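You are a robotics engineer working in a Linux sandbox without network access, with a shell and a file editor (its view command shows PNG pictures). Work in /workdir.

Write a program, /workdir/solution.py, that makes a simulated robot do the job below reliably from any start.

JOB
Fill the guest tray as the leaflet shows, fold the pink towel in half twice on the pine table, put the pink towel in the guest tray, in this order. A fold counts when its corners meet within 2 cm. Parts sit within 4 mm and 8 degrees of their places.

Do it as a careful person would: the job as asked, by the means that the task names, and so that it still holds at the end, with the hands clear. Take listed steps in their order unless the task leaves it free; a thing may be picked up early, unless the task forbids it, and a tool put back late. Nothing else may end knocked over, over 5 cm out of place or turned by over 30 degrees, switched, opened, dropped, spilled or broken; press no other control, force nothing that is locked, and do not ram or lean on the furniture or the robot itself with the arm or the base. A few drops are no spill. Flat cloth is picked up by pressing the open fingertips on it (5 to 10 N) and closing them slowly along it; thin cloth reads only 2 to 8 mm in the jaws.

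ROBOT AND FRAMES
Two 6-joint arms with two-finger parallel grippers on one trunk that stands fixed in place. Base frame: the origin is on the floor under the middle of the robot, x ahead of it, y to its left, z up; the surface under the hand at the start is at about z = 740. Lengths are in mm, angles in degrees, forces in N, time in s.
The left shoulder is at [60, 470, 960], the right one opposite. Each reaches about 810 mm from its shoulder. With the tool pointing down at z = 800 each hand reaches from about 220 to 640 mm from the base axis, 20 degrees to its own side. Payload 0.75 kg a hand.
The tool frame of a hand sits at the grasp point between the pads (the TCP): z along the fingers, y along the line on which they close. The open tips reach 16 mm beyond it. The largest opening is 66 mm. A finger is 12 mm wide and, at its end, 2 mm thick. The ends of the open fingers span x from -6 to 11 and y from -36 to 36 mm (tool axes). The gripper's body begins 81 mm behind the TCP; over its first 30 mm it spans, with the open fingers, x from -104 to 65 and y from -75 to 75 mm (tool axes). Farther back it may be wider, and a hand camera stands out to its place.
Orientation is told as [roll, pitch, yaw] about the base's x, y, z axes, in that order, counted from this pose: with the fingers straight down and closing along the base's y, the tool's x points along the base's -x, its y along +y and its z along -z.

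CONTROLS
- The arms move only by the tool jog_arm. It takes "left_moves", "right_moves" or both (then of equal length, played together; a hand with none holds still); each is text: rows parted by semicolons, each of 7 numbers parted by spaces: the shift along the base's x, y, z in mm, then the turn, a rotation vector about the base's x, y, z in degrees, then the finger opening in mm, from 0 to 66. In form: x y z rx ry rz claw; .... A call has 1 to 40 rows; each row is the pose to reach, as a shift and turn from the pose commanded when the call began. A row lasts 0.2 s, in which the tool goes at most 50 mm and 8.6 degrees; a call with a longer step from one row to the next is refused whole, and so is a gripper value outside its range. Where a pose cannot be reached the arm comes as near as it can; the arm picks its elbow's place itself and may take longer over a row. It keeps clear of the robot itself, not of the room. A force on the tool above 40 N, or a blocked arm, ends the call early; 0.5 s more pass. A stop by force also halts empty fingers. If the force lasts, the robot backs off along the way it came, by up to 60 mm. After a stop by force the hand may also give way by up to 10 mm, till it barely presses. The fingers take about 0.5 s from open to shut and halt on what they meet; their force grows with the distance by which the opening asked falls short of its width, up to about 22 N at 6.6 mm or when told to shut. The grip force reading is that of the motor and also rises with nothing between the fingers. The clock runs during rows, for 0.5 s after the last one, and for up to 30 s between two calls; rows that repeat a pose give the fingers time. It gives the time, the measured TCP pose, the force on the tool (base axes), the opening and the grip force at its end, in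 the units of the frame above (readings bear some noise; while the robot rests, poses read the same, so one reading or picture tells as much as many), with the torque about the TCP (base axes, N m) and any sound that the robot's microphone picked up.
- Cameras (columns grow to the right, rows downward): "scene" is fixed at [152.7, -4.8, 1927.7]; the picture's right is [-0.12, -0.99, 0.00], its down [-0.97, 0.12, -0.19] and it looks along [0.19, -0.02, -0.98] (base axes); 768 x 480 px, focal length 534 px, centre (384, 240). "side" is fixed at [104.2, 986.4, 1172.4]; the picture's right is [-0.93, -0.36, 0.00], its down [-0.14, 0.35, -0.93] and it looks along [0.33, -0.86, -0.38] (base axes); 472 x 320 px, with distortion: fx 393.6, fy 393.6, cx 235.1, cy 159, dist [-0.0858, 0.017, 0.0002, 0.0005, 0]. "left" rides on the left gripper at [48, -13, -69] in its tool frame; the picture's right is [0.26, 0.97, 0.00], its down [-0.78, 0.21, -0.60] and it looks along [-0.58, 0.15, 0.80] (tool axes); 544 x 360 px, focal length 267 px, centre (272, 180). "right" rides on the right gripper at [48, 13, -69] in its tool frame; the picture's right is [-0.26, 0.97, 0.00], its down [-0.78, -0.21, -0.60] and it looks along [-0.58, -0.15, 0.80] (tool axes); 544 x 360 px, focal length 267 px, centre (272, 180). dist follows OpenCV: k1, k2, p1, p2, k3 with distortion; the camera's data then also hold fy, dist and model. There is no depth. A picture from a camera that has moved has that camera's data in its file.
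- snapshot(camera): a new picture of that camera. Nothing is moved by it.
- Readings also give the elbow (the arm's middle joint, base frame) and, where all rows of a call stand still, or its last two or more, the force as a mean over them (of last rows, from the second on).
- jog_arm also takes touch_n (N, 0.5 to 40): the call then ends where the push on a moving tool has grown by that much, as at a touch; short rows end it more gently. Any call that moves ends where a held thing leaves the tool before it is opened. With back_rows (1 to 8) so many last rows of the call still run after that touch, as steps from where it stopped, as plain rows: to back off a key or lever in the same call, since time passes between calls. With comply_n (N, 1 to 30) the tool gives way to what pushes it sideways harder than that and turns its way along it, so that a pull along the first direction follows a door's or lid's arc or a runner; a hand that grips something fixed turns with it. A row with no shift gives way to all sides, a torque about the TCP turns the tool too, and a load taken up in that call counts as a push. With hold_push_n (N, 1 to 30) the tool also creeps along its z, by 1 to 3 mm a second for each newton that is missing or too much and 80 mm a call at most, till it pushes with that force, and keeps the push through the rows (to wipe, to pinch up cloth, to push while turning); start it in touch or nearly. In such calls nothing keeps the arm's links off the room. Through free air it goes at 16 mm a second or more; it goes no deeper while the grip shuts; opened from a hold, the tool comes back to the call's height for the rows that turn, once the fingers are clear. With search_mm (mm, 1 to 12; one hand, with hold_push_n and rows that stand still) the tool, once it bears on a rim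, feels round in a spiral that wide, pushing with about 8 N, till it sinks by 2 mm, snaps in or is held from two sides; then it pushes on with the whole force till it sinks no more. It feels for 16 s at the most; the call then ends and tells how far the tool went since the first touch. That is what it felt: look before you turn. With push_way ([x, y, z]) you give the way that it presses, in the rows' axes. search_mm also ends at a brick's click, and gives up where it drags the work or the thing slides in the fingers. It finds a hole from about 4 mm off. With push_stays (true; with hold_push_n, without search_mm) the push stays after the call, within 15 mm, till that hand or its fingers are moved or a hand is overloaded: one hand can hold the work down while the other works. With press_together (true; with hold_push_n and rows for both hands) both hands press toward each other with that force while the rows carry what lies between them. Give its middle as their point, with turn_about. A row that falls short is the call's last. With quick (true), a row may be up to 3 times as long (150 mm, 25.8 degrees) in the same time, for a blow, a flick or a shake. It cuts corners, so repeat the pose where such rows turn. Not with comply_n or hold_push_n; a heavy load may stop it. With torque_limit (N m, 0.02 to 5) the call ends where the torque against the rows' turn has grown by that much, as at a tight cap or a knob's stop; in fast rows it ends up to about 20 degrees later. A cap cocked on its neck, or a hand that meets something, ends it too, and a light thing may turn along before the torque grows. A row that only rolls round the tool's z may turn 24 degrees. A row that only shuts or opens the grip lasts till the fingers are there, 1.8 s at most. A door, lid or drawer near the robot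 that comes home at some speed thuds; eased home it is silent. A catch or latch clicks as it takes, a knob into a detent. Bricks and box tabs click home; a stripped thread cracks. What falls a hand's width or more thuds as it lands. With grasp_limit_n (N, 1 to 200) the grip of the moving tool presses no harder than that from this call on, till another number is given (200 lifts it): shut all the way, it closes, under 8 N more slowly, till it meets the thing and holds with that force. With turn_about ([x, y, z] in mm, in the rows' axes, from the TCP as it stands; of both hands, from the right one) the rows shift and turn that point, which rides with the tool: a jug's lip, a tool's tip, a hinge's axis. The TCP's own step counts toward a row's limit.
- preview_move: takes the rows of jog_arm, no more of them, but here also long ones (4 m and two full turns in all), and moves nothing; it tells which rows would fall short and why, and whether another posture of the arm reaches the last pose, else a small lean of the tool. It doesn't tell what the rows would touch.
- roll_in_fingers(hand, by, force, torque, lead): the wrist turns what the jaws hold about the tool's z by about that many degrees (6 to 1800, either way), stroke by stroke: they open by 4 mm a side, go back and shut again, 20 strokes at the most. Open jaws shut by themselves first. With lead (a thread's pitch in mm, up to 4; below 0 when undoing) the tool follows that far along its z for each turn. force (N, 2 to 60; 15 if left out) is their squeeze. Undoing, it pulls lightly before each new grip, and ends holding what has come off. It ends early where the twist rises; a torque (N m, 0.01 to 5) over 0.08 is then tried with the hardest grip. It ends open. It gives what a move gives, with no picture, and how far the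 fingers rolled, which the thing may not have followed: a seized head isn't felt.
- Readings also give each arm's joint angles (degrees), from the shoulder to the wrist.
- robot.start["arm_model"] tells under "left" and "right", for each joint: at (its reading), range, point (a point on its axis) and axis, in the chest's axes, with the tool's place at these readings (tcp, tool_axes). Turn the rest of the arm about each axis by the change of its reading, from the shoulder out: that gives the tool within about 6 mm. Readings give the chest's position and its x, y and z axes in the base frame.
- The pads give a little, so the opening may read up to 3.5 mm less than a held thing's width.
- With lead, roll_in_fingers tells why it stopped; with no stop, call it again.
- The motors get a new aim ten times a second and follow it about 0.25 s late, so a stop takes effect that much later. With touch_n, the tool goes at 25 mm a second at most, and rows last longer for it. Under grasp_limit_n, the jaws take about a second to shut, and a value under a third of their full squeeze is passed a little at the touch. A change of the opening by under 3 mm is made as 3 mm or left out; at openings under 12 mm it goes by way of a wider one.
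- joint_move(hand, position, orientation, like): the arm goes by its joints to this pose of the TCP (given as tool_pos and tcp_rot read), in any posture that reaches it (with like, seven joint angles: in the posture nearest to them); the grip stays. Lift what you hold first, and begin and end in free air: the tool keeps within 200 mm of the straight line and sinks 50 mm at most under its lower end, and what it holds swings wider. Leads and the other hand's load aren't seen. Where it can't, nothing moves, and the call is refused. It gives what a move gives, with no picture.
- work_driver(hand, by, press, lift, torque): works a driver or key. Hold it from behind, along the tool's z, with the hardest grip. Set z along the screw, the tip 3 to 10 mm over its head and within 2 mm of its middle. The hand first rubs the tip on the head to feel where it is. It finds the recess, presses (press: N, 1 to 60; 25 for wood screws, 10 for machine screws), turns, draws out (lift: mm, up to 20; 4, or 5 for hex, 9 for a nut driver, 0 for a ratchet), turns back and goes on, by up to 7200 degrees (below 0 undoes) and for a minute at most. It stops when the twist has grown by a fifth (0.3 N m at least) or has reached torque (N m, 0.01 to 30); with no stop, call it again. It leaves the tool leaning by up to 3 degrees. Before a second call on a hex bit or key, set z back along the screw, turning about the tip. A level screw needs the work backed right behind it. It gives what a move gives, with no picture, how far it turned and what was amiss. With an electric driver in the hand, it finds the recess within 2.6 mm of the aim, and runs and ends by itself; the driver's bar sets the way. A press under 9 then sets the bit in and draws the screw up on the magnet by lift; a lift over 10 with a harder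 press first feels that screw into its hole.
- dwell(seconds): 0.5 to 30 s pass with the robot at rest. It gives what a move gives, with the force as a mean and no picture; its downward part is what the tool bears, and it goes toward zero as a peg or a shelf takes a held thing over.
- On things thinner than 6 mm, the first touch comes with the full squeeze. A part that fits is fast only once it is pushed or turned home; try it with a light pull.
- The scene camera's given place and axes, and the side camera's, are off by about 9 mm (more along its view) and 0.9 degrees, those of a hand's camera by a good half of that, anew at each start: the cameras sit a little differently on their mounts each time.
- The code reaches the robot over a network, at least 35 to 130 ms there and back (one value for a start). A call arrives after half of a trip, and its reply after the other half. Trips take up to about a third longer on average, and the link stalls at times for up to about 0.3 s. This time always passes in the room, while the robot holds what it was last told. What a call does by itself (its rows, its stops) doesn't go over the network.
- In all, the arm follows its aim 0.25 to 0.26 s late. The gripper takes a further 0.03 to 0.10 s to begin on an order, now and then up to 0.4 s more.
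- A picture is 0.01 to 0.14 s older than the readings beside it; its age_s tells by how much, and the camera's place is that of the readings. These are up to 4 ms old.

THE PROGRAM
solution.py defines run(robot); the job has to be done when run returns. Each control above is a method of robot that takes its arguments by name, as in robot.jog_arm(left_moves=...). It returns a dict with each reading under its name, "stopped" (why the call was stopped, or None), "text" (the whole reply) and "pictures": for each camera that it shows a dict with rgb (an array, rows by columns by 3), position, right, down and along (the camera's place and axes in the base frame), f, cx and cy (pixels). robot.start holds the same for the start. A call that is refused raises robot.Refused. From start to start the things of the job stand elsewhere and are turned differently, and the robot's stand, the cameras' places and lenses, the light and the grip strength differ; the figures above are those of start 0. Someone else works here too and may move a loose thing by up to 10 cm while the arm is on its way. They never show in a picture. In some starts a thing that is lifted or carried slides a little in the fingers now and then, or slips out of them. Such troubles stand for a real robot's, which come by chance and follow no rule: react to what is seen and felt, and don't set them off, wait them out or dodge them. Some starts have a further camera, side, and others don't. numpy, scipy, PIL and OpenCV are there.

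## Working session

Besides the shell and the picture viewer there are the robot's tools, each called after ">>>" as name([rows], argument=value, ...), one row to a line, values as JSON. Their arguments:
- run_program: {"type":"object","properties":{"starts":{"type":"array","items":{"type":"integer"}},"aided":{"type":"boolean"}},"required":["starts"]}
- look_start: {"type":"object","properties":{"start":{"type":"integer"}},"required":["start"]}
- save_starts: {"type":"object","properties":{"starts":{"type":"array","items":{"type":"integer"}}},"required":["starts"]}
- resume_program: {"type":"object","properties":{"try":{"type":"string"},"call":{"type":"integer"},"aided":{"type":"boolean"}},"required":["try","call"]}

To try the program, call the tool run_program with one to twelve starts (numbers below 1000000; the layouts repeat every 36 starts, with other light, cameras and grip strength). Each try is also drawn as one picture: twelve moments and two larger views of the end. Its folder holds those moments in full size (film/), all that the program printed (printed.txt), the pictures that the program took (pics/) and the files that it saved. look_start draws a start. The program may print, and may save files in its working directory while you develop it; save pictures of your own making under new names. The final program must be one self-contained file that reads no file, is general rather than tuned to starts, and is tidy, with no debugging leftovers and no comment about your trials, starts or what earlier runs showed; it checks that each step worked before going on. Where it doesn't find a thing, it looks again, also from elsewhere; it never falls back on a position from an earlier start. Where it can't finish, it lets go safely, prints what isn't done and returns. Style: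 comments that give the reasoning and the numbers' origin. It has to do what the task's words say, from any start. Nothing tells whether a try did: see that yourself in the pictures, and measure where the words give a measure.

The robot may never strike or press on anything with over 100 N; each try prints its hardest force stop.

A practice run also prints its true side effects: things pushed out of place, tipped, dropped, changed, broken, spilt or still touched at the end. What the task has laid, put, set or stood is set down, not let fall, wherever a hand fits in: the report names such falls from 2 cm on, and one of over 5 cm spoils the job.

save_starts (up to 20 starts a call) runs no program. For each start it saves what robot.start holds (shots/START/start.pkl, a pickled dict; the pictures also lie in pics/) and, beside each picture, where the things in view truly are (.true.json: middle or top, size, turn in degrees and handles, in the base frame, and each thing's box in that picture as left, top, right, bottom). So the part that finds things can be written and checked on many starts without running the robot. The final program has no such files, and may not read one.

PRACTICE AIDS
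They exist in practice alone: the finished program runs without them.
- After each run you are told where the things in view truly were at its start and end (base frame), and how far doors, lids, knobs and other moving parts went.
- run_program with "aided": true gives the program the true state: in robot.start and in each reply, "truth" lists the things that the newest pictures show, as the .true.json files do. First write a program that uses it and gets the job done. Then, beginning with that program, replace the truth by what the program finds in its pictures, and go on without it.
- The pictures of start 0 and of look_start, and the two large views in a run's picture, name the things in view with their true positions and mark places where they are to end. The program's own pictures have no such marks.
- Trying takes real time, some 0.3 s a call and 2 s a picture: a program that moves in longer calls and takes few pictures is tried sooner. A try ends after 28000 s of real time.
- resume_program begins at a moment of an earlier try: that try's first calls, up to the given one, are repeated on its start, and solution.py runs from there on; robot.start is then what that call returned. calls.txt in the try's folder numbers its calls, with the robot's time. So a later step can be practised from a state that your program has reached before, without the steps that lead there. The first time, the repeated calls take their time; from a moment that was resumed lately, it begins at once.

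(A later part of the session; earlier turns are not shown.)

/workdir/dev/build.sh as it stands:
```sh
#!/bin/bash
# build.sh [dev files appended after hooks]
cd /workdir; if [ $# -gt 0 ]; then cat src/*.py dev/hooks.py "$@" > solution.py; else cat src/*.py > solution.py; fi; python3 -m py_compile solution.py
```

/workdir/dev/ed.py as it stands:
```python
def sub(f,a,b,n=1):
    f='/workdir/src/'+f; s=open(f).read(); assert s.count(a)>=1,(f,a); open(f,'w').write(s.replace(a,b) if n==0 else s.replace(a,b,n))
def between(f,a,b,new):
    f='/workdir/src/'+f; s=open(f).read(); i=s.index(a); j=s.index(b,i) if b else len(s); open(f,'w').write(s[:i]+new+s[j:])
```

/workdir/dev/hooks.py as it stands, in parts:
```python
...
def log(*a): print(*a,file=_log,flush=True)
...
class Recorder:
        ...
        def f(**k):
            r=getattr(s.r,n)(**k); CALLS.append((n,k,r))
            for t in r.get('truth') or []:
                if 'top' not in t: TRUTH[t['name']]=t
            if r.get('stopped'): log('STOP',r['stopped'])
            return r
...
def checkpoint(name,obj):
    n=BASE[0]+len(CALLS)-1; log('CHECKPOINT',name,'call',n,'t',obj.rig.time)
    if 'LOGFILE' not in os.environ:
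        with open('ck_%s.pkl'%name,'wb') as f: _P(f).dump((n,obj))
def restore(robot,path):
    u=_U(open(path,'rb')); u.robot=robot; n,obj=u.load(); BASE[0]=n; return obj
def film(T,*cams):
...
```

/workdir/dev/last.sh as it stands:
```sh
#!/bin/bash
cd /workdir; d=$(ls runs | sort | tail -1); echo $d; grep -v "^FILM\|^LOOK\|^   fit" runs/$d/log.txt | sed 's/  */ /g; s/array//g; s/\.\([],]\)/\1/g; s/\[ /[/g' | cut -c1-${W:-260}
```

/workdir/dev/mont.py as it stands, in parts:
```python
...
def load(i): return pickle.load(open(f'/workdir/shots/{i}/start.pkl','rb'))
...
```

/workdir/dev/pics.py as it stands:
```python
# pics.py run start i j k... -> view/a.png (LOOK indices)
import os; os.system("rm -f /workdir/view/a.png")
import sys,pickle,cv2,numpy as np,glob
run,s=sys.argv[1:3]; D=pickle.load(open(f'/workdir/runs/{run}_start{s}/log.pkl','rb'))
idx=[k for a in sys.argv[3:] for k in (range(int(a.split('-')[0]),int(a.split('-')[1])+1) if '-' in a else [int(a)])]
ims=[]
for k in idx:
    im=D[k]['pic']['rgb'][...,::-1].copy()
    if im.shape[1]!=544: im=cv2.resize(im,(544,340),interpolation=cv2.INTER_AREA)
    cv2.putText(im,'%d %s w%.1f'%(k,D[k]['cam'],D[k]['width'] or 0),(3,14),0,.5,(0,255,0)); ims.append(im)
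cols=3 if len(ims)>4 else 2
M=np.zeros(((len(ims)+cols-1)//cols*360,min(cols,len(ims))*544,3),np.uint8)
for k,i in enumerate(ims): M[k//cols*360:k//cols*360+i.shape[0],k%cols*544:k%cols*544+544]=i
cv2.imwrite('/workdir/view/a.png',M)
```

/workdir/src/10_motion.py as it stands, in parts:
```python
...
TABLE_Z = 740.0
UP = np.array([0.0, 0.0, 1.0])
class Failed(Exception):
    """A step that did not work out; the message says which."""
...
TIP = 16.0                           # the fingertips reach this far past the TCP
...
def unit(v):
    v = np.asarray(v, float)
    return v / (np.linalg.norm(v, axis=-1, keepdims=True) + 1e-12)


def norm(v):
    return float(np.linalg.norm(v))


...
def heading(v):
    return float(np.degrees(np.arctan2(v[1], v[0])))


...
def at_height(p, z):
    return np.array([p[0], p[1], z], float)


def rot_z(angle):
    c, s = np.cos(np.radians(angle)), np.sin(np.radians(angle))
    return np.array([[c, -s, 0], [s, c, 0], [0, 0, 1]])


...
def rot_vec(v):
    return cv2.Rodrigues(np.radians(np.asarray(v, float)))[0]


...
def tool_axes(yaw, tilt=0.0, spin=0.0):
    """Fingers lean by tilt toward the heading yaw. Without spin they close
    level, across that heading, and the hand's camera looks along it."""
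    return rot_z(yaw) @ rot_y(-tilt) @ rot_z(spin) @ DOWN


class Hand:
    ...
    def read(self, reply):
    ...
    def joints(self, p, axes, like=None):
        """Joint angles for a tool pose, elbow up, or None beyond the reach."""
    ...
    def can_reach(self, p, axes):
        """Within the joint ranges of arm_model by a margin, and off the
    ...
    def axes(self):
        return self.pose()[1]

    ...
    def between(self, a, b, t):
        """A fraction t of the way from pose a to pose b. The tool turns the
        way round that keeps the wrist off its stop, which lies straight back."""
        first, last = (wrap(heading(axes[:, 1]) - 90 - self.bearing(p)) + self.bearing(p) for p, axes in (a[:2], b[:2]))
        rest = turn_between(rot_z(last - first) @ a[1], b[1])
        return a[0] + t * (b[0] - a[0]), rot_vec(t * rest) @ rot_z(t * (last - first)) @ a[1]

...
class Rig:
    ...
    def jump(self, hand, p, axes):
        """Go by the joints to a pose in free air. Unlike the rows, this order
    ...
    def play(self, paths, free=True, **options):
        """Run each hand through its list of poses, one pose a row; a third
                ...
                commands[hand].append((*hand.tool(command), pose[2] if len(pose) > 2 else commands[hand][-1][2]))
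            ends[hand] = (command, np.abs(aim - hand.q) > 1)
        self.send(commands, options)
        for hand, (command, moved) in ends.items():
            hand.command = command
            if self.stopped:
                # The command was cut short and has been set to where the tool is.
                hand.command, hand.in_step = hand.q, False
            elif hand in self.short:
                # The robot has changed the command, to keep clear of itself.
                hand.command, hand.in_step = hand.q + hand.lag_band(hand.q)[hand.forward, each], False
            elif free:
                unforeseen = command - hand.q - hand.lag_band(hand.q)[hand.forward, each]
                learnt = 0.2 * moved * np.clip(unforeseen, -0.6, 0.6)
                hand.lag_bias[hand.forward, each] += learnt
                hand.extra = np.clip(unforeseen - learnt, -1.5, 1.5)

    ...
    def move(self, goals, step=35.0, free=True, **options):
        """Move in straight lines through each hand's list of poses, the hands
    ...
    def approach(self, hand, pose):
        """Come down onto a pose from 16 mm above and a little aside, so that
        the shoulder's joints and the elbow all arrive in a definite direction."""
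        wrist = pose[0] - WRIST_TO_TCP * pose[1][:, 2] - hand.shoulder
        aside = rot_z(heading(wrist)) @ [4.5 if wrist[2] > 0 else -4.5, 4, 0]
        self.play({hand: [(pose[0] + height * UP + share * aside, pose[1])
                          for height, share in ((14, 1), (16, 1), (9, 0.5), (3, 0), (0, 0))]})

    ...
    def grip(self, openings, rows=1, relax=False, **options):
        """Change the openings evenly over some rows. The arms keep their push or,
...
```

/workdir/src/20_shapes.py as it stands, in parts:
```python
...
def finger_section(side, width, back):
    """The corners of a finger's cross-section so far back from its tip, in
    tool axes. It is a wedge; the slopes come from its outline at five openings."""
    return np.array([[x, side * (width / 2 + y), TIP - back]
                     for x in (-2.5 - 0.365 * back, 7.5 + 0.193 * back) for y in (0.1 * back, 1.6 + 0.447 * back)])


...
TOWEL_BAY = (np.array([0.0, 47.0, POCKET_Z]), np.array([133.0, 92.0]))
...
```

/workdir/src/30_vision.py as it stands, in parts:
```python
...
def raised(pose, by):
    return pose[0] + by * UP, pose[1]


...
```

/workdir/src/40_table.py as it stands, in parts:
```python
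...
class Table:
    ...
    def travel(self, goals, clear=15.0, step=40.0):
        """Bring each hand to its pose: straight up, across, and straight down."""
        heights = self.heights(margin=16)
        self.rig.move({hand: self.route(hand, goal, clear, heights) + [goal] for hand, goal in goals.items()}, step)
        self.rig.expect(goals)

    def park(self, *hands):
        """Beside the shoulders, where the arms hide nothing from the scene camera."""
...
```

```bash
cd /workdir; cat > dev/tw.py <<'E'
def tip_height(axes, opening):
    pts=np.vstack([finger_section(s,opening,0) for s in (-1,1)])
    return TABLE_Z-(pts@axes[2]).min()
def corners(): return np.array(TRUTH['pink towel']['own_corners'])
def flatv(v): return unit(np.asarray(v)*[1,1,0])
def bis(c,k): return flatv(unit(c[k-1]-c[k])+unit(c[(k+1)%4]-c[k]))
FT=np.array([2.5,0,TIP])
def d3(a,b): return np.int32((a-b).round(0)).tolist()
def tipat(a,spot,u,w,z=0):
    side=-np.sign(a[:,1]@u); f=np.array([2.5,side*w/2,TIP])
    return at_height(spot-a@f,tip_height(a,w)+z)
def paxes(hand,spot,u,lean,w=30,sgns=(1,-1)):
    best=[]
    for sgn in sgns:
        for tilt in range(-40,41,2):
          for l in range(lean,41,2):
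            a=rot_vec(l*np.cross(u,UP))@tool_axes(heading(u)+90*sgn,tilt); p=tipat(a,spot,u,w)
            if hand.can_reach(p,a) and hand.can_reach(p+40*UP,a): best.append((abs(tilt)+2*(l-lean)+.1*abs(hand.joints(p,a)[5]),a)); break
    if not best: raise Failed('no reach')
    return min(best,key=lambda b:b[0])[1]
def depth(h,p,F): return 2+F/1.6*(norm((p-h.shoulder)[:2])/550)**2
def pinch2(T,goals,s,W,lean,still,F=10,slide=0,cams=(),n=6,sgns={}):
    rig=T.rig; P={}; cl=np.cos(np.radians(lean))
    for h,(e,u) in goals.items():
        o=e+u*(s-W*cl-slide); a=paxes(h,o,u,lean,W,sgns.get(h,(1,-1))); P[h]=(o,u,a)
    T.travel({h:(tipat(a,o,u,W,40),a,W) for h,(o,u,a) in P.items()},20)
    for h,(o,u,a) in P.items(): rig.approach(h,(tipat(a,o,u,W,12),a))
    rig.move({h:[(tipat(a,o,u,W,-depth(h,o,F)),a)]+[(tipat(a,o+u*slide,u,W,-depth(h,o,F)),a)]*(slide>0) for h,(o,u,a) in P.items()},6,free=False)
    log(' down',[h.place-tipat(a,o+u*slide,u,W) for h,(o,u,a) in P.items()])
    if cams: film(T,*cams)
    rig.play({h:[(tipat(a,o+u*(slide+still*(W-w)*cl),u,w,-depth(h,o,F)),a,w) for w in [*np.linspace(W,0,n+1)[1:],0]] for h,(o,u,a) in P.items()},False)
    log(' closed',[(h.width,h.place-tipat(a,o+u*(slide+still*W*cl),u,0)) for h,(o,u,a) in P.items()])
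    if cams: film(T,*cams)
    return P
def rel(h,c,u):
    d=c-(h.place+h.axes@FT); return np.array([d@u,d@np.cross(UP,u),d[2]]).round()
def tips(h): return h.place+h.axes@FT
def pose(a,spot,z): return at_height(spot-a@FT,tip_height(a,0)+z),a
def arc(T,ends,rise,z,n=14):
    """ends: hand:(spot,axes)"""
    paths={}
    for h,(t,a1) in ends.items():
        f0=tips(h); paths[h]=[]; a0=h.pose()
        for th in np.arange(1,n+1)/n:
            e=(1-np.cos(np.pi*th))/4+th/2; a=h.between(a0,pose(a1,t,0),e)[1]
            paths[h].append(pose(a,f0+(t-f0)*e,rise*np.sin(np.pi*th)+z*th))
    T.rig.play(paths,False); log(' end',[(h.width,h.place-p[-1][0]) for h,p in paths.items()])
def release(T,out,opening=26,share=.5):
    rig=T.rig
    rig.play({h:[(h.place+u*w*share+UP*max(0,tip_height(h.axes,w)-tip_height(h.axes,0)),h.axes,w) for w in np.linspace(0,opening,4)[1:]] for h,u in out.items()},False)
    rig.move({h:[(h.place+u*20+UP*5,h.axes),(h.place+u*22+UP*60,h.axes)] for h,u in out.items()},15)
def wipe(T,goals,z,opening=0):
    """goals hand:(from,to,axes)"""
    rig=T.rig
    rig.move({h:[(*pose(a,p,35),opening)] for h,(p,q,a) in goals.items()},15)
    rig.move({h:[pose(a,p,z)] for h,(p,q,a) in goals.items()},6,free=False); f={h:tips(h) for h in goals}
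    rig.move({h:[pose(a,q,z)] for h,(p,q,a) in goals.items()},4,free=False); log(' wiped',[(tips(h)-f[h],f[h][2]-740) for h in goals])
    rig.move({h:[raised(h.pose(),50)] for h in goals},12)
E
cat > dev/exp9.py <<'E'
@guarded
def run(robot):
    T=restore(robot,'/workdir/runs/020_start3/ck_flat.pkl'); T.side=True; rig=T.rig; L,R=rig.hands; rig.short=[]
    c=film(T,'scene'); T.towel=T.towel&False; FAR={R:1,L:2}; NEAR={R:0,L:3}
    def show(n): c=corners(); log(n,np.int32(c).tolist(),'sides',[round(norm(c[k]-c[k-1])) for k in range(4)],TRUTH['pink towel']['lies_open']); return c
    pinch2(T,{h:(c[k],bis(c,k)) for h,k in FAR.items()},22,40,8,.5); show('pinched')
    x0,y0=288,-40; Y={R:y0+12,L:y0+428-12}; U={h:flatv([-1,-h.side,0]) for h in Y}
    A={h:paxes(h,np.array([x0+258,Y[h],0]),U[h],0,0,(h.side,)) for h in Y}
    rig.move({h:[pose(A[h],np.array([x,Y[h],0]),z) for x,z in((x0+90,200),(x0+20,300),(x0,285),(x0+10,240),(x0+190,50),(x0+258,12),(x0+258,5))] for h in Y},25,free=False); film(T,'side','scene'); show('laid')
    release(T,{h:-U[h] for h in Y}); c=show('released'); film(T,'left','right')
    # fold 1
    pinch2(T,{h:(c[k],bis(c,k)) for h,k in FAR.items()},22,40,8,.5,sgns={h:(h.side,) for h in Y}); c=show('pinched'); log([rel(h,c[k],bis(c,k)) for h,k in FAR.items()])
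    U={h:bis(c,k) for h,k in NEAR.items()}; E={h:c[k]+14*U[h] for h,k in NEAR.items()}
    A={h:paxes(h,E[h],U[h],(0 if h is L else 25),0,(-h.side,)) for h in Y}
    arc(T,{h:(E[h],A[h]) for h in Y},105,9); film(T,'side','left','right'); show('over')
    release(T,{h:-U[h] for h in Y}); c=show('released'); film(T,'left','right'); log('fold1',[d3(c[FAR[h]],c[NEAR[h]]) for h in Y])
    wipe(T,{h:(c[NEAR[h]]+22*U[h],c[NEAR[h]]+12*U[h],A[h]) for h in Y},4); c=show('wiped'); log('fold1',[d3(c[FAR[h]],c[NEAR[h]]) for h in Y]); film(T,'left','right')
    T.park(); film(T,'scene'); checkpoint('fold1',T)
    # fold 2
    along=flatv(c[0]-c[3]); across=np.cross(along,UP); across*=np.sign(across[0])
    pinch2(T,{L:(c[3]+across*50,along)},26,34,25,.6,slide=10,cams=('left',)); c=show('pinched')
    t=c[0]+across*50-along*16
    a=paxes(L,t,along,0,0,(int(np.sign(np.cross(along,L.axes@[1,0,0])[2])),))
    arc(T,{L:(t,a)},170,16,20); film(T,'side','left'); show('over')
    release(T,{L:along}); c=show('released'); film(T,'left','side'); log('fold2',[d3(c[k],c[0]) for k in (1,2,3)])
    T.park(); film(T,'scene'); checkpoint('fold2',T)
    # carry
    u=-along
    P=pinch2(T,{R:(c[0]+across*50,u)},40,46,35,.4,slide=22,cams=('right','side')); c=show('pinched'); log('4',[d3(c[k],c[0]) for k in (1,2,3)])
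    a=P[R][2]; f=tips(R); bay=T.tray.place+T.tray.pose()[1]@TOWEL_BAY[0]
    rig.move({R:[pose(a,f+u*30,120),pose(a,f+u*60,270)]},20,free=False); film(T,'side','scene'); c=show('hang'); log('4',[d3(c[k],c[0]) for k in (1,2,3)])
    a1=rot_z(-heading(u))@a; e=bay+[-92,-18,0]
    rig.move({R:[pose(a1,e+[200,0,0],270)]},25,free=False); film(T,'side','scene')
    rig.move({R:[pose(a1,e+[195,0,0],200),pose(a1,e+[60,0,0],70),pose(a1,e,30),pose(a1,e,12)]},20,free=False); film(T,'side','right'); c=show('laid'); log(bay,'4',[d3(c[k],c[0]) for k in (1,2,3)])
    rig.grip({R:R.width+14},2); rig.move({R:[(R.place-28*R.axes[:,2],R.axes),(R.place-28*R.axes[:,2]+60*UP,R.axes)]},10); film(T,'side','right'); c=show('released'); log('4',[d3(c[k],c[0]) for k in (1,2,3)])
    T.park(); film(T,'scene')
E
dev/build.sh dev/tw.py dev/exp9.py
```

```text
(no output)
```

>>> resume_program(try="020_start3", call=381, aided=true)

```text
start 3: the program ran to its end; ended at 630 s after 76 calls; force stops 2, the hardest at 49 N; side effects: none; picture: runs/023_start3/film.png
truly, at the start (base frame, mm): soap dish middle [626.0, 257.0, 750.0], turned 169.0 degrees; guest soap middle [342.0, 129.0, 752.0], turned 140.0 degrees; tumbler middle [400.0, 285.0, 784.0], turned -171.0 degrees; guest lotion middle [578.0, 171.0, 780.0], turned 19.0 degrees; guest shampoo middle [442.0, 390.0, 780.0], turned 36.0 degrees; pink towel middle [508.0, -75.0, 761.0], its own corners [[404.0, -126.0, 743.0], [497.0, -150.0, 748.0], [650.0, -168.0, 743.0], [432.0, -102.0, 803.0]], 28% lying open; pine table top [615.0, -150.0, 740.0], turned -90.0 degrees; guest tray top [445.0, -388.0, 745.0], turned -90.0 degrees
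truly, at the end (base frame, mm): soap dish middle [369.0, -532.0, 755.0], turned 90.0 degrees; guest soap middle [369.0, -534.0, 761.0], turned 91.0 degrees; tumbler middle [536.0, -530.0, 789.0], turned 93.0 degrees; guest lotion middle [458.0, -510.0, 784.0], turned 30.0 degrees; guest shampoo middle [457.0, -552.0, 784.0], turned -59.0 degrees; pink towel middle [508.0, -404.0, 766.0], its own corners [[532.0, -339.0, 748.0], [373.0, -362.0, 749.0], [413.0, -299.0, 762.0], [550.0, -473.0, 793.0]], 29% lying open; pine table top [615.0, -150.0, 740.0], turned -90.0 degrees; guest tray top [445.0, -388.0, 745.0], turned -90.0 degrees; guest tray middle [445.0, -435.0, 752.0], turned -90.0 degrees
```

```bash
cd /workdir; dev/last.sh
```

```text
023_start3
 down [([3.2, -0.2, 3. ]), ([0. , -0.1, -1.5])]
 closed [(2.2, ([6.5, 6.3, 5.2])), (2.5, ([4.3, -5. , 0.9]))]
pinched [[334, -126, 743], [597, -88, 745], [543, 324, 751], [287, 306, 750]] sides [435, 266, 416, 257] 1.0
STOP stopped in row 4 (right hand): the held thing left the tool; the commanded pose is now the measured one
laid [[340, -125, 743], [609, -70, 747], [511, 335, 788], [281, 305, 750]] sides [434, 275, 419, 235] 0.98
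released [[340, -125, 743], [608, -70, 747], [544, 348, 745], [282, 305, 750]] sides [434, 274, 423, 266] 1.0
 down [([4.5, 0.9, 3.1]), ([-0.2, -0.7, -1.5])]
 closed [(2.4, ([5.9, 4.9, 5.4])), (6.1, ([1. , -4.4, 0.6]))]
pinched [[353, -122, 743], [610, -63, 752], [540, 339, 749], [289, 309, 750]] sides [436, 264, 408, 253] 1.0
[([2, 1, 4]), ([4, -1, 8])]
 end [(2.3, ([4. , 3.3, 15.5])), (2.6, ([4. , -1. , 10.6]))]
over [[352, -122, 743], [354, -107, 764], [302, 298, 766], [285, 307, 743]] sides [434, 26, 408, 30] 0.5
released [[352, -122, 743], [345, -121, 750], [271, 297, 745], [286, 303, 743]] sides [430, 10, 425, 16] 0.51
fold1 [[-7, 1, 7], [-15, -6, 2]]
 wiped [(([-3.9, -2.4, -0.8]), np.float64(9.49979325190509)), (([-5.3, 3.4, 1.5]), np.float64(6.872062182927948))]
wiped [[347, -123, 743], [339, -124, 751], [266, 300, 745], [282, 306, 743]] sides [434, 11, 430, 17] 0.51
fold1 [[-8, -1, 8], [-16, -6, 2]]
CHECKPOINT fold1 call 417 t 572.4
STOP stopped in row 5 (left hand): the force on the tool passed its limit at 49 N (the readings are from after the stop); the commanded pose is now the measured one
 down [([-0.8, 8.8, 0. ])]
 closed [(4.4, ([5.4, -3. , 5.1]))]
pinched [[347, -123, 743], [339, -124, 751], [274, 298, 743], [294, 301, 743]] sides [427, 11, 427, 20] 0.51
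 end [(3.4, ([1.2, 1.6, 3.7]))]
over [[348, -124, 743], [341, -125, 752], [430, -55, 777], [428, 41, 777]] sides [186, 11, 116, 96] 0.27
released [[351, -125, 743], [344, -126, 751], [429, -53, 775], [428, 41, 776]] sides [186, 11, 115, 94] 0.28
fold2 [[-7, -1, 8], [78, 72, 32], [77, 166, 33]]
CHECKPOINT fold2 call 433 t 599.8
STOP stopped in row 8 (right hand): the force on the tool passed its limit at 40 N (the readings are from after the stop); the commanded pose is now the measured one
 down [([9.6, -16.1, 3. ])]
 closed [(11.2, ([6.1, 6.6, 10.8]))]
pinched [[355, -119, 743], [348, -119, 758], [430, -46, 773], [427, 43, 777]] sides [181, 17, 111, 89] 0.26
4 [[-7, 0, 15], [75, 73, 30], [72, 162, 34]]
hang [[349, -56, 1010], [341, -49, 1021], [429, 4, 980], [434, 8, 874]] sides [173, 15, 111, 106] 0.1
4 [[-8, 7, 11], [80, 60, -30], [85, 64, -136]]
laid [[532, -339, 750], [418, -350, 829], [464, -448, 799], [554, -474, 793]] sides [143, 139, 112, 94] 0.2
[449.2 -387.3 744.8] 4 [[-114, -11, 79], [-68, -109, 49], [22, -135, 43]]
released [[532, -339, 748], [373, -362, 749], [413, -299, 762], [550, -473, 793]] sides [142, 161, 76, 224] 0.29
4 [[-159, -23, 1], [-119, 40, 14], [18, -134, 45]]
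```

```bash
cd /workdir; grep FILM runs/023_start3/log.txt | cut -c1-14 | tr '\n' ' '; python3 dev/pics.py 023 3 5 6 7 8 9 12 13 14 15 16 17 18 19 20 21 23 24 25
```

```text
FILM 0 t512 ([ FILM 2 t531 ([ FILM 4 t534 ([ FILM 7 t554 ([ FILM 9 t557 ([ FILM 11 t564 ( FILM 12 t572 ( FILM 13 t579 ( FILM 14 t581 ( FILM 16 t589 ( FILM 18 t592 ( FILM 19 t600 ( FILM 21 t608 ( FILM 23 t610 ( FILM 25 t614 ( FILM 27 t619 ( FILM 29 t622 ( FILM 31 t626 ( FILM 32 t630 ( 
```

View /workdir/view/a.png

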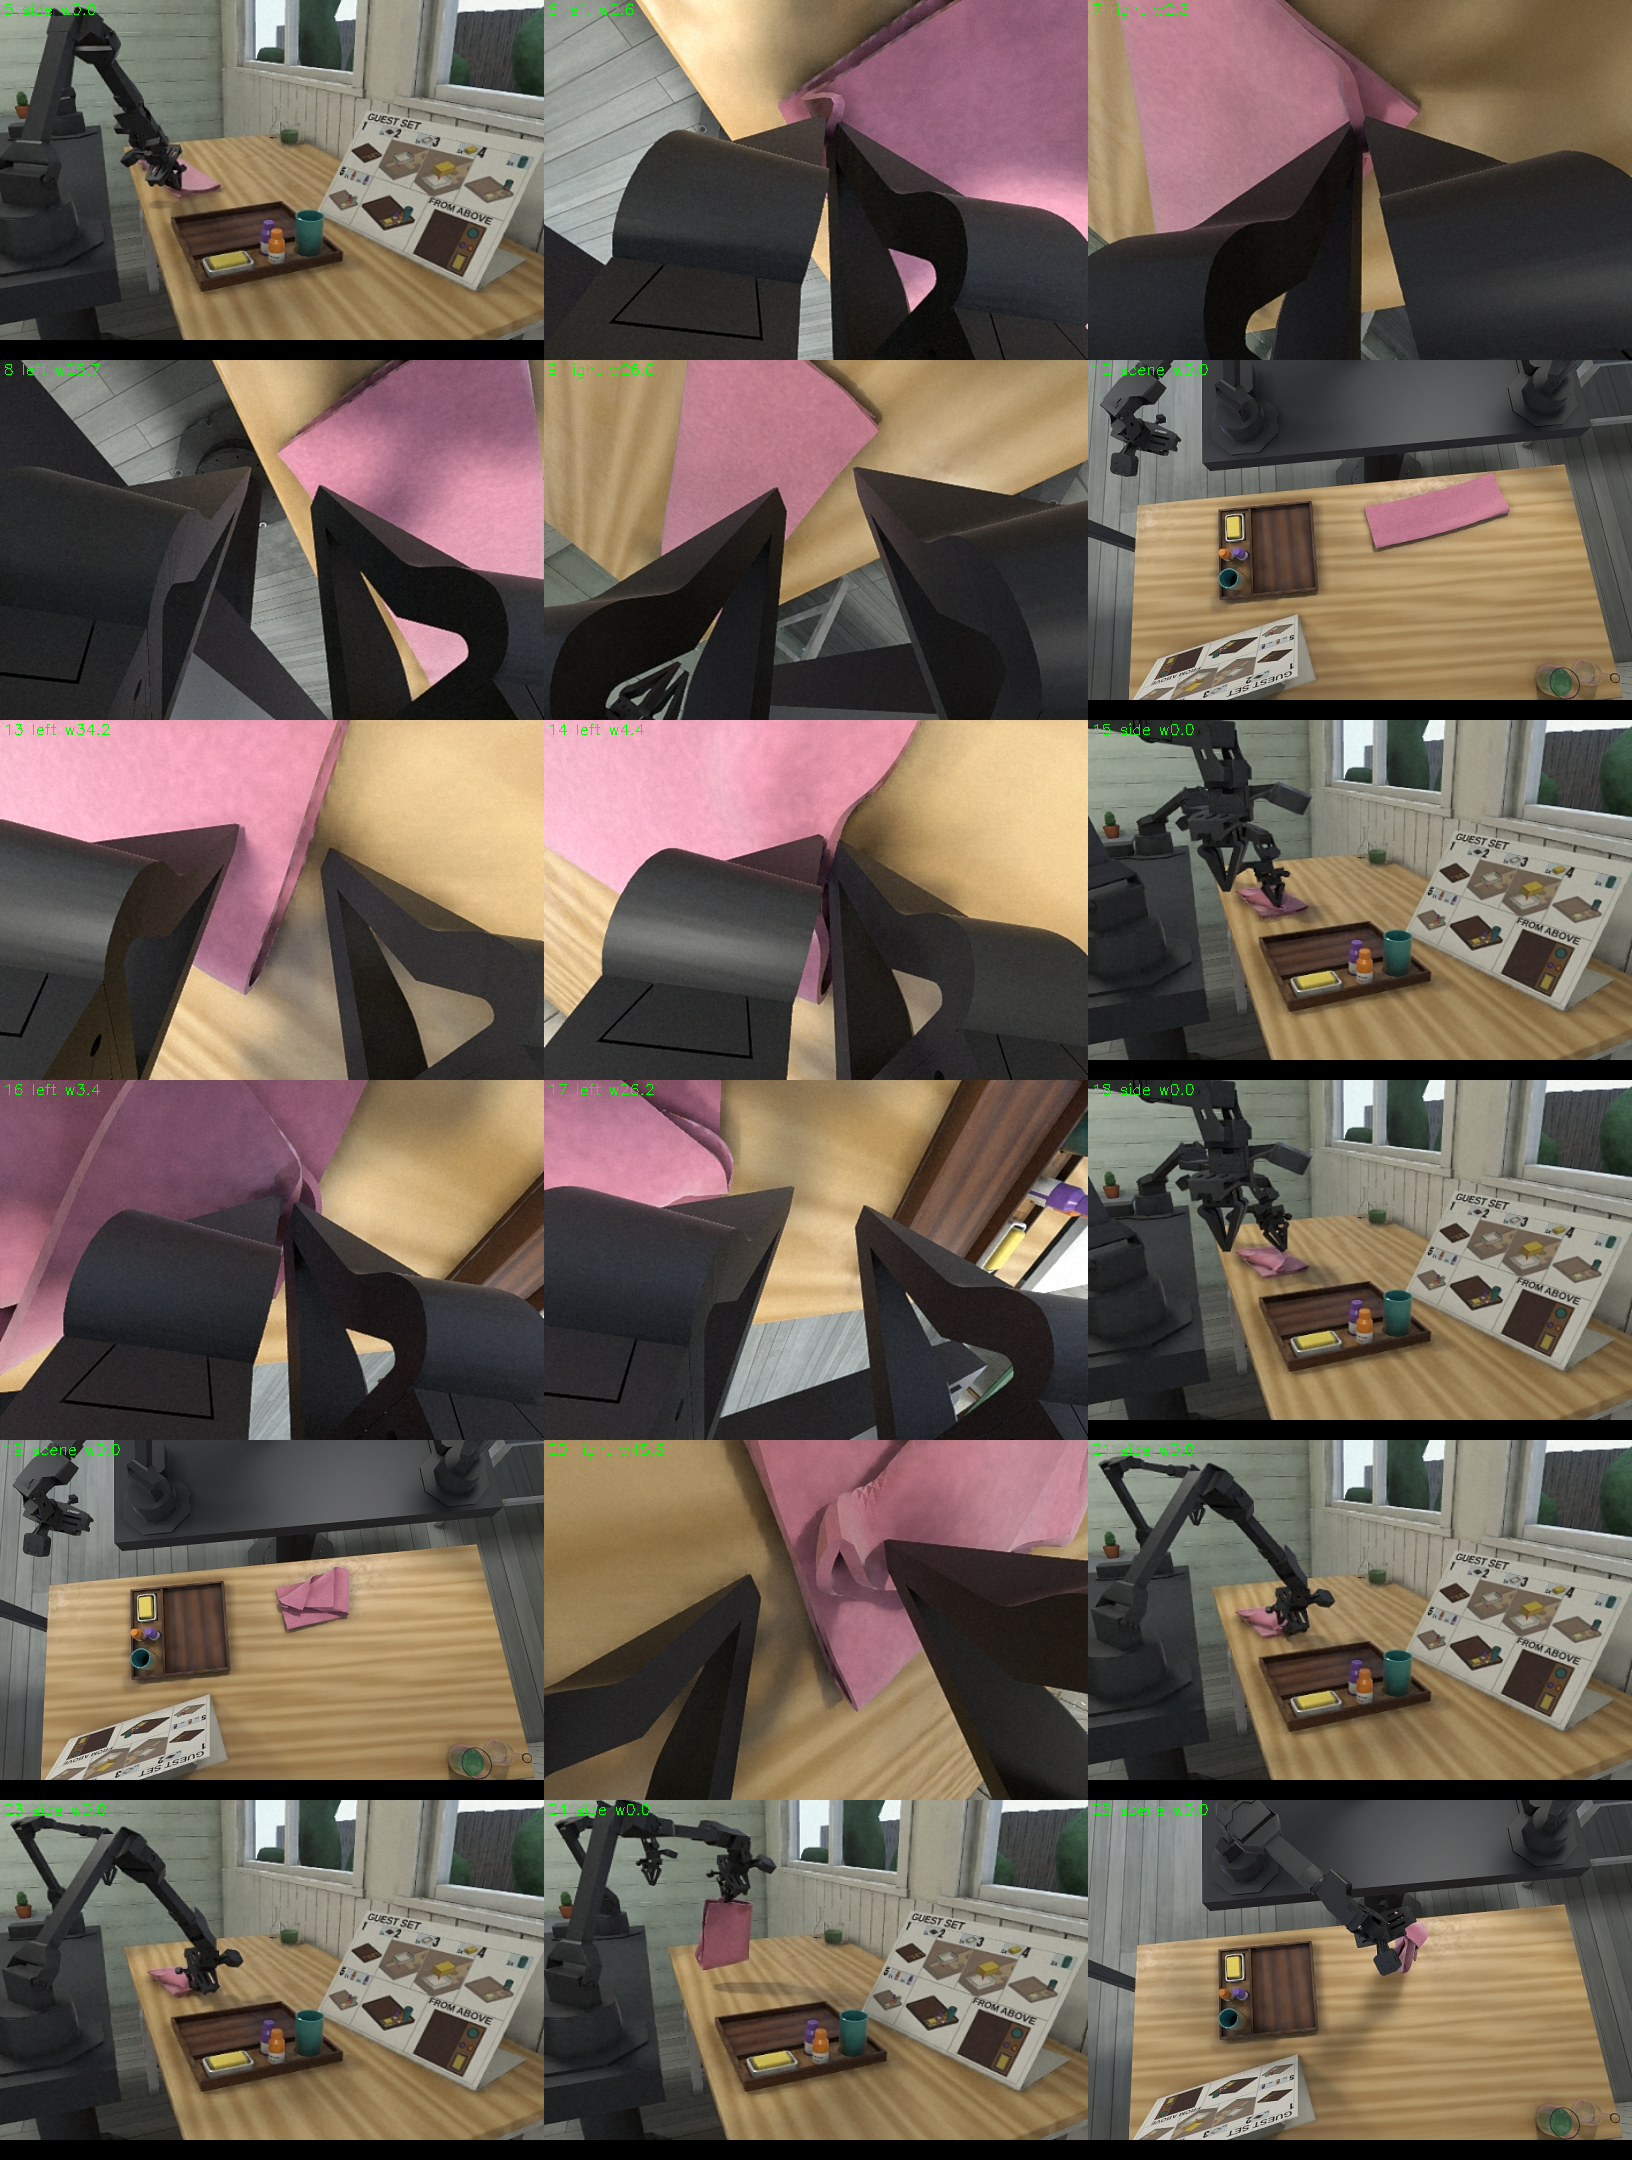

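```bash
cd /workdir; cat > dev/tr.py <<'E'
# tr.py run start hand a b : per-call trace w/ force
import sys,pickle,numpy as np
run,s,h=sys.argv[1:4]; C=pickle.load(open(f'/workdir/runs/{run}_start{s}/calls.pkl','rb'))
for i in range(int(sys.argv[4]),min(len(C),int(sys.argv[5])+1)):
    n,k,r=C[i]
    if n=='snapshot' or (n=='jog_arm' and h+'_moves' not in k): continue
    m=k.get(h+'_moves','').split(';')
    print(i,n[:3],r.get('time'),r[h+'_tool_pos'],'w',r[h+'_width'],'F',r[h+'_contact_force'],len(m),[round(float(x)) for x in m[-1].split()[:3]],[l[:150] for l in r['text'].split('\n')[1:] if not l.startswith(('left_','right_','chest')) and 'joints allow' not in l and n!='start'])
E
python3 dev/tr.py 023 3 right 1 27; python3 dev/tr.py 023 3 left 16 27
```

```text
2 jog 516.5 [584.9, -106.7, 794.9] w 40.0 F [-13.0, -7.1, 1.0] 20 [357, 523, -212] []
3 jog 518.0 [592.0, -106.3, 776.5] w 40.0 F [-12.6, -6.8, 2.5] 5 [10, -1, -17] []
5 jog 521.2 [592.9, -105.9, 764.3] w 39.4 F [-15.9, -10.7, 15.4] 5 [-5, -1, -31] []
6 jog 528.9 [596.3, -99.5, 763.7] w 2.2 F [-11.0, -7.0, 10.5] 7 [1, 4, 2] []
7 jog 530.9 [553.6, -86.5, 800.7] w 0.0 F [3.0, 1.8, 0.1] 38 [-48, 69, 13] ['stopped in row 4 (right hand): the held thing left the tool; the commanded pose is now the measured one']
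10 jog 532.5 [565.6, -94.5, 808.7] w 25.8 F [-8.1, -4.3, -0.2] 3 [14, -8, 9] []
11 jog 534.4 [586.9, -107.2, 884.0] w 25.8 F [-0.8, -0.1, -4.4] 7 [20, -14, 98] []
14 jog 537.0 [602.5, -79.1, 806.5] w 39.8 F [-12.0, -6.0, 2.3] 7 [16, 29, -107] []
15 jog 538.6 [602.9, -77.8, 777.5] w 39.8 F [-8.4, -4.3, 2.7] 5 [1, 0, -31] []
17 jog 541.9 [608.0, -77.9, 764.9] w 39.2 F [-8.5, -6.2, 10.6] 5 [1, -1, -26] []
18 jog 549.5 [609.4, -74.0, 764.3] w 2.4 F [-1.3, 0.7, 10.5] 7 [1, -1, -2] []
19 jog 553.9 [356.6, -118.3, 776.7] w 2.3 F [1.7, 3.7, 3.4] 19 [-255, -41, 16] []
23 jog 555.4 [353.0, -123.0, 797.2] w 26.0 F [3.2, 5.9, -3.9] 3 [0, -1, 39] []
24 jog 557.3 [343.7, -137.9, 869.4] w 26.0 F [-0.9, -1.0, -5.2] 7 [-7, -12, 76] []
27 jog 559.5 [349.6, -114.2, 793.4] w 0.0 F [-2.3, -5.3, 2.4] 7 [4, 24, -93] []
16 jog 540.2 [544.6, 342.4, 774.4] w 40.3 F [1.4, -0.1, 1.7] 5 [-4, 2, -34] []
17 jog 541.9 [544.4, 341.7, 759.5] w 39.8 F [-5.2, 2.0, 12.6] 5 [0, 0, -20] []
18 jog 549.5 [545.6, 338.0, 758.9] w 6.1 F [-2.7, -0.3, 12.1] 7 [0, 0, -2] []
19 jog 553.9 [300.1, 295.1, 776.3] w 2.6 F [1.7, -3.0, 4.4] 19 [-247, -45, 19] []
23 jog 555.4 [292.6, 301.6, 785.2] w 25.7 F [5.2, -3.6, -3.1] 3 [-2, 4, 19] []
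24 jog 557.3 [278.2, 314.5, 853.1] w 25.7 F [0.2, -0.1, -4.8] 7 [-12, 12, 69] []
27 jog 559.5 [297.4, 285.7, 795.3] w 0.0 F [-3.2, 4.0, 2.7] 7 [17, -30, -65] []
```

```bash
cd /workdir; python3 - <<'E'
exec(open('dev/ed.py').read())
sub('10_motion.py','''            elif hand in self.short:
                # The robot has changed the command, to keep clear of itself.
''','''            elif hand in self.short or options.get("hold_push_n"):
                # The robot has changed the command, to keep clear of itself or to keep up the push.
''')
sub('10_motion.py','''                learnt = 0.2 * moved * np.clip(unforeseen, -0.6, 0.6)
                hand.lag_bias[hand.forward, each] += learnt
''','''                if hand.in_step:
                    learnt = 0.2 * moved * np.clip(unforeseen, -0.6, 0.6)
                    hand.lag_bias[hand.forward, each] += learnt
                else:    # most likely the command was not what it was taken for
                    learnt = 0.7 * moved * unforeseen
                    hand.command = command - learnt
''')
E
cat >> dev/tw.py <<'E'
def pinch3(T,goals,s,W,lean,still,F=5,slide=0,cams=(),n=6,sgns={}):
    rig=T.rig; P={}; cl=np.cos(np.radians(lean)); push=dict(hold_push_n=F,push_way=[0,0,-1])
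    for h,(e,u) in goals.items():
        o=e+u*(s-W*cl-slide); a=paxes(h,o,u,lean,W,sgns.get(h,(1,-1))); P[h]=(o,u,a)
    T.travel({h:(tipat(a,o,u,W,40),a,W) for h,(o,u,a) in P.items()},20)
    for h,(o,u,a) in P.items(): rig.approach(h,(tipat(a,o,u,W,4),a))
    t=rig.time
    rig.play({h:[(tipat(a,o,u,W,1),a)]*5+[(tipat(a,o+u*d,u,W,1),a) for d in np.arange(4,slide+1,4)]+[(tipat(a,o+u*(slide+still*(W-w)*cl),u,w,1),a,w) for w in [*np.linspace(W,0,n+1)[1:],0]] for h,(o,u,a) in P.items()},False,**push)
    log(' closed %.1fs'%(rig.time-t),[(h.width,h.place-tipat(a,o+u*(slide+still*W*cl),u,0),h.force) for h,(o,u,a) in P.items()])
    if cams: film(T,*cams)
    for h,(o,u,a) in P.items(): rig.jump(h,h.place+25*UP,a)
    return P
E
cat > dev/exp10.py <<'E'
@guarded
def run(robot):
    T=restore(robot,'/workdir/runs/020_start3/ck_flat.pkl'); T.side=True; rig=T.rig; L,R=rig.hands; rig.short=[]
    c=film(T,'scene'); T.towel=T.towel&False; FAR={R:1,L:2}; NEAR={R:0,L:3}
    def show(n): c=corners(); log(n,np.int32(c).tolist(),'sides',[round(norm(c[k]-c[k-1])) for k in range(4)],TRUTH['pink towel']['lies_open'],L.width,R.width); return c
    pinch3(T,{h:(c[k],bis(c,k)) for h,k in FAR.items()},25,44,8,.8); show('pinched')
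    x0,y0=288,-40; Y={R:y0+18,L:y0+428-18}; U={h:flatv([-1,-h.side,0]) for h in Y}
    A={h:paxes(h,np.array([x0+258,Y[h],0]),U[h],0,0,(h.side,)) for h in Y}
    rig.move({h:[pose(A[h],np.array([x,Y[h]+h.side*dy,0]),z) for x,dy,z in((x0+200,-10,80),(x0+90,-10,200),(x0+20,-10,300),(x0,0,285),(x0+10,0,240),(x0+190,0,50),(x0+258,0,12),(x0+258,0,5))] for h in Y},25,free=False); film(T,'side','scene'); show('laid')
    release(T,{h:-U[h] for h in Y}); c=show('released'); T.park(); film(T,'scene')
    pinch3(T,{h:(c[k],bis(c,k)) for h,k in FAR.items()},25,44,8,.8,sgns={h:(h.side,) for h in Y}); c=show('pinched')
    U={h:bis(c,k) for h,k in NEAR.items()}; E={h:c[k]+20*U[h] for h,k in NEAR.items()}
    A={h:paxes(h,E[h],U[h],20,0,(-h.side,)) for h in Y}
    arc(T,{h:(E[h],A[h]) for h in Y},90,14); show('over')
    release(T,{h:-U[h] for h in Y}); c=show('released'); log('fold1',[d3(c[FAR[h]],c[NEAR[h]]) for h in Y])
    T.park(); film(T,'scene'); checkpoint('fold1',T)
    along=flatv(c[0]-c[3]); across=np.cross(along,UP); across*=np.sign(across[0])
    for v in ((26,44,14,1,5,0),(28,34,25,.7,4,12),(28,44,14,1,8,0)):
        c=corners(); e=c[3]+along*min(0,(c[2]-c[3])@along)+across*58
        P=pinch3(T,{L:(e,along)},*v,cams=('left',)); f=tips(L); a=P[L][2]
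        rig.move({L:[pose(a,f+along*50,110)]},20,free=False); film(T,'left','side'); c=show('lifted %s'%(v,))
        if v[4]==8: break
        rig.move({L:[pose(a,f-along*0,20),pose(a,f-along*6,6)]},15,free=False); release(T,{L:-along}); c=show('back'); log(d3(c[2],c[3]))
    t=c[0]+across*58-along*20
    a=paxes(L,t,along,0,0,(int(np.sign(np.cross(along,L.axes@[1,0,0])[2])),))
    rig.move({L:[pose(a,f+(t-f)*e,z) for e,z in ((.4,175),(.6,170),(.85,80),(1,30),(1,18))]},20,free=False); film(T,'side','left'); show('over')
    release(T,{L:along}); c=show('released'); film(T,'left','side'); log('fold2',[d3(c[k],c[0]) for k in (1,2,3)])
    T.park(); film(T,'scene'); checkpoint('fold2',T)
    u=-along
    P=pinch3(T,{R:(c[0]+along*max((c-c[0])@along)+across*58,u)},44,50,32,.6,4,12,cams=('right','side')); c=show('pinched'); log('4',[d3(c[k],c[0]) for k in (1,2,3)])
    a=P[R][2]; f=tips(R); bay=T.tray.place+T.tray.pose()[1]@TOWEL_BAY[0]
    rig.move({R:[pose(a,f+u*30,120),pose(a,f+u*60,270)]},20,free=False); film(T,'side','scene'); c=show('hang'); log('4',[d3(c[k],c[0]) for k in (1,2,3)])
    a1=rot_z(-heading(u))@a; e=bay+[-85,-5,0]
    rig.move({R:[pose(a1,e+[200,0,0],270)]},25,free=False); film(T,'side','scene')
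    rig.move({R:[pose(a1,e+[195,0,0],200),pose(a1,e+[60,0,0],70),pose(a1,e,30),pose(a1,e,12)]},20,free=False); film(T,'side','right'); c=show('laid'); log(bay,'4',[d3(c[k],c[0]) for k in (1,2,3)])
    rig.grip({R:R.width+14},2); rig.move({R:[(R.place-28*R.axes[:,2],R.axes),(R.place-28*R.axes[:,2]+60*UP,R.axes)]},10); film(T,'side','right'); c=show('released'); log('4',[d3(c[k],c[0]) for k in (1,2,3)])
    T.park(); film(T,'scene')
E
dev/build.sh dev/tw.py dev/exp10.py
```

```text
(no output)
```

>>> resume_program(try="020_start3", call=381, aided=true)

```text
start 3: the program ran to its end; ended at 536 s after 16 calls; force stops 0; side effects: none; picture: runs/024_start3/film.png
truly, at the start (base frame, mm): soap dish middle [626.0, 257.0, 750.0], turned 169.0 degrees; guest soap middle [342.0, 129.0, 752.0], turned 140.0 degrees; tumbler middle [400.0, 285.0, 784.0], turned -171.0 degrees; guest lotion middle [578.0, 171.0, 780.0], turned 19.0 degrees; guest shampoo middle [442.0, 390.0, 780.0], turned 36.0 degrees; pink towel middle [508.0, -75.0, 761.0], its own corners [[404.0, -126.0, 743.0], [497.0, -150.0, 748.0], [650.0, -168.0, 743.0], [432.0, -102.0, 803.0]], 28% lying open; pine table top [615.0, -150.0, 740.0], turned -90.0 degrees; guest tray top [445.0, -388.0, 745.0], turned -90.0 degrees
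truly, at the end (base frame, mm): soap dish middle [369.0, -532.0, 755.0], turned 90.0 degrees; guest soap middle [369.0, -534.0, 761.0], turned 91.0 degrees; tumbler middle [536.0, -530.0, 789.0], turned 93.0 degrees; guest lotion middle [458.0, -510.0, 784.0], turned 30.0 degrees; guest shampoo middle [457.0, -552.0, 784.0], turned -59.0 degrees; pink towel middle [437.0, 123.0, 743.0], its own corners [[346.0, -121.0, 743.0], [610.0, -45.0, 746.0], [528.0, 361.0, 745.0], [267.0, 302.0, 750.0]], 98% lying open; pine table top [615.0, -150.0, 740.0], turned -90.0 degrees; guest tray top [445.0, -388.0, 745.0], turned -90.0 degrees; guest tray middle [445.0, -435.0, 752.0], turned -90.0 degrees
FAILED no reach
```

```bash
cd /workdir; dev/last.sh; grep FILM runs/024_start3/log.txt | cut -c6-13 | tr '\n' ' '
```

```text
024_start3
 closed 3.0s [(2.2, ([6.2, 3.3, 5.2]), ([9.7, 4.4, 4.6])), (4.1, ([7.1, 1.5, 1.1]), ([4.9, 0.3, 8.9]))]
pinched [[323, -122, 743], [581, -85, 754], [528, 322, 759], [279, 300, 750]] sides [424, 261, 410, 250] 0.98 2.5 2.0
STOP stopped in row 5 (right hand): the held thing left the tool; the commanded pose is now the measured one
laid [[346, -121, 743], [610, -45, 746], [496, 348, 810], [267, 302, 750]] sides [430, 275, 414, 241] 0.95 2.4 0.0
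released [[346, -121, 743], [610, -45, 746], [528, 361, 745], [267, 302, 750]] sides [430, 275, 414, 268] 0.98 26.4 26.0
FAILED no reach
0 t512 ( 2 t528 ( 3 t536 ( 
```

```bash
cd /workdir; cat > dev/exp11.py <<'E'
@guarded
def run(robot):
    T=restore(robot,'/workdir/runs/020_start3/ck_flat.pkl'); T.side=True; rig=T.rig; L,R=rig.hands; rig.short=[]
    c0=film(T,'scene'); T.towel=T.towel&False; K={R:1,L:2}; U={h:bis(c0,k) for h,k in K.items()}
    for v in [(35,52,6,.8,6,0),(45,60,5,.8,6,0),(46,40,0,.5,7,0),'x20',(30,24,25,.6,4,18),(35,52,6,.8,10,0),'x28',(25,44,8,.8,5,0)]:
        c=corners(); log('VAR',v,'start',[d3(c[k],c0[k]) for k in K.values()])
        try:
            if isinstance(v,str):
                s=int(v[1:]); W=min(64,2*s+8); X={h:np.cross(U[h],UP) for h in K}
                P=pinch3(T,{h:(c[k]+U[h]*s,X[h]) for h,k in K.items()},W/2,W,0,.5,6,cams=('left','right'))
            else: P=pinch3(T,{h:(c[k],U[h]) for h,k in K.items()},*v,cams=('left','right'))
        except Failed as e: log(e); continue
        c=corners(); log(' closed',[(h.width,rel(h,c[k],U[h])) for h,k in K.items()])
        rig.move({h:[(h.place+[-60,0,90],h.axes)] for h in K},20,free=False); robot.dwell(seconds=1)
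        c=corners(); log(' lifted',[(h.width,rel(h,c[k],U[h])) for h,k in K.items()],'span %.0f'%norm(tips(L)-tips(R)))
        for d in (6,6,6):
            rig.move({h:[(h.place+[0,d*h.side,0],h.axes)] for h in K},5,free=False); log('   pull',L.width,R.width,'span %.0f'%norm(tips(L)-tips(R)),L.force,R.force)
        if rig.stopped or min(L.width,R.width)<1: pass
        s=8 if isinstance(v,str) else v[0]*.6
        rig.move({h:[pose(P[h][2],c0[k]+s*U[h]+[-10,8,0],z) for z in (20,5)] for h,k in K.items()},15,free=False)
        f={h:tips(h) for h in K}
        rig.grip({h:40 for h in K},1); rig.move({h:[(h.place+45*UP-10*U[h],h.axes)] for h in K},15)
        c=corners(); log(' released',[np.array([(c[k]-f[h])@U[h],(c[k]-f[h])@np.cross(UP,U[h]),c[k][2]-743]).round() for h,k in K.items()],'len %.0f'%norm(c[1]-c[2]))
        wipe(T,{h:(c[k]+20*U[h],c[k]-4*U[h],P[h][2]) for h,k in K.items()},0)
        for h in K: rig.jump(h,*h.pose())
E
dev/build.sh dev/tw.py dev/exp11.py
```

```text
(no output)
```

>>> resume_program(try="020_start3", call=381, aided=true)

```text
start 3: the program ran to its end; ended at 667 s after 105 calls; force stops 0; side effects: none; picture: runs/025_start3/film.png
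truly, at the start (base frame, mm): soap dish middle [626.0, 257.0, 750.0], turned 169.0 degrees; guest soap middle [342.0, 129.0, 752.0], turned 140.0 degrees; tumbler middle [400.0, 285.0, 784.0], turned -171.0 degrees; guest lotion middle [578.0, 171.0, 780.0], turned 19.0 degrees; guest shampoo middle [442.0, 390.0, 780.0], turned 36.0 degrees; pink towel middle [508.0, -75.0, 761.0], its own corners [[404.0, -126.0, 743.0], [497.0, -150.0, 748.0], [650.0, -168.0, 743.0], [432.0, -102.0, 803.0]], 28% lying open; pine table top [615.0, -150.0, 740.0], turned -90.0 degrees; guest tray top [445.0, -388.0, 745.0], turned -90.0 degrees
truly, at the end (base frame, mm): soap dish middle [369.0, -532.0, 755.0], turned 90.0 degrees; guest soap middle [369.0, -534.0, 761.0], turned 91.0 degrees; tumbler middle [536.0, -530.0, 789.0], turned 93.0 degrees; guest lotion middle [458.0, -510.0, 784.0], turned 30.0 degrees; guest shampoo middle [457.0, -552.0, 784.0], turned -59.0 degrees; pink towel middle [466.0, 143.0, 748.0], its own corners [[429.0, -113.0, 743.0], [651.0, 49.0, 743.0], [536.0, 368.0, 747.0], [351.0, 304.0, 750.0]], 75% lying open; pine table top [615.0, -150.0, 740.0], turned -90.0 degrees; guest tray top [445.0, -388.0, 745.0], turned -90.0 degrees; jar candle middle [905.0, 350.0, 785.0], turned -70.0 degrees; bud vase middle [895.0, 450.0, 815.0], turned -90.0 degrees; guest tray middle [445.0, -435.0, 752.0], turned -90.0 degrees
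FAILED the right hand cannot reach [624.  26. 793.]
```

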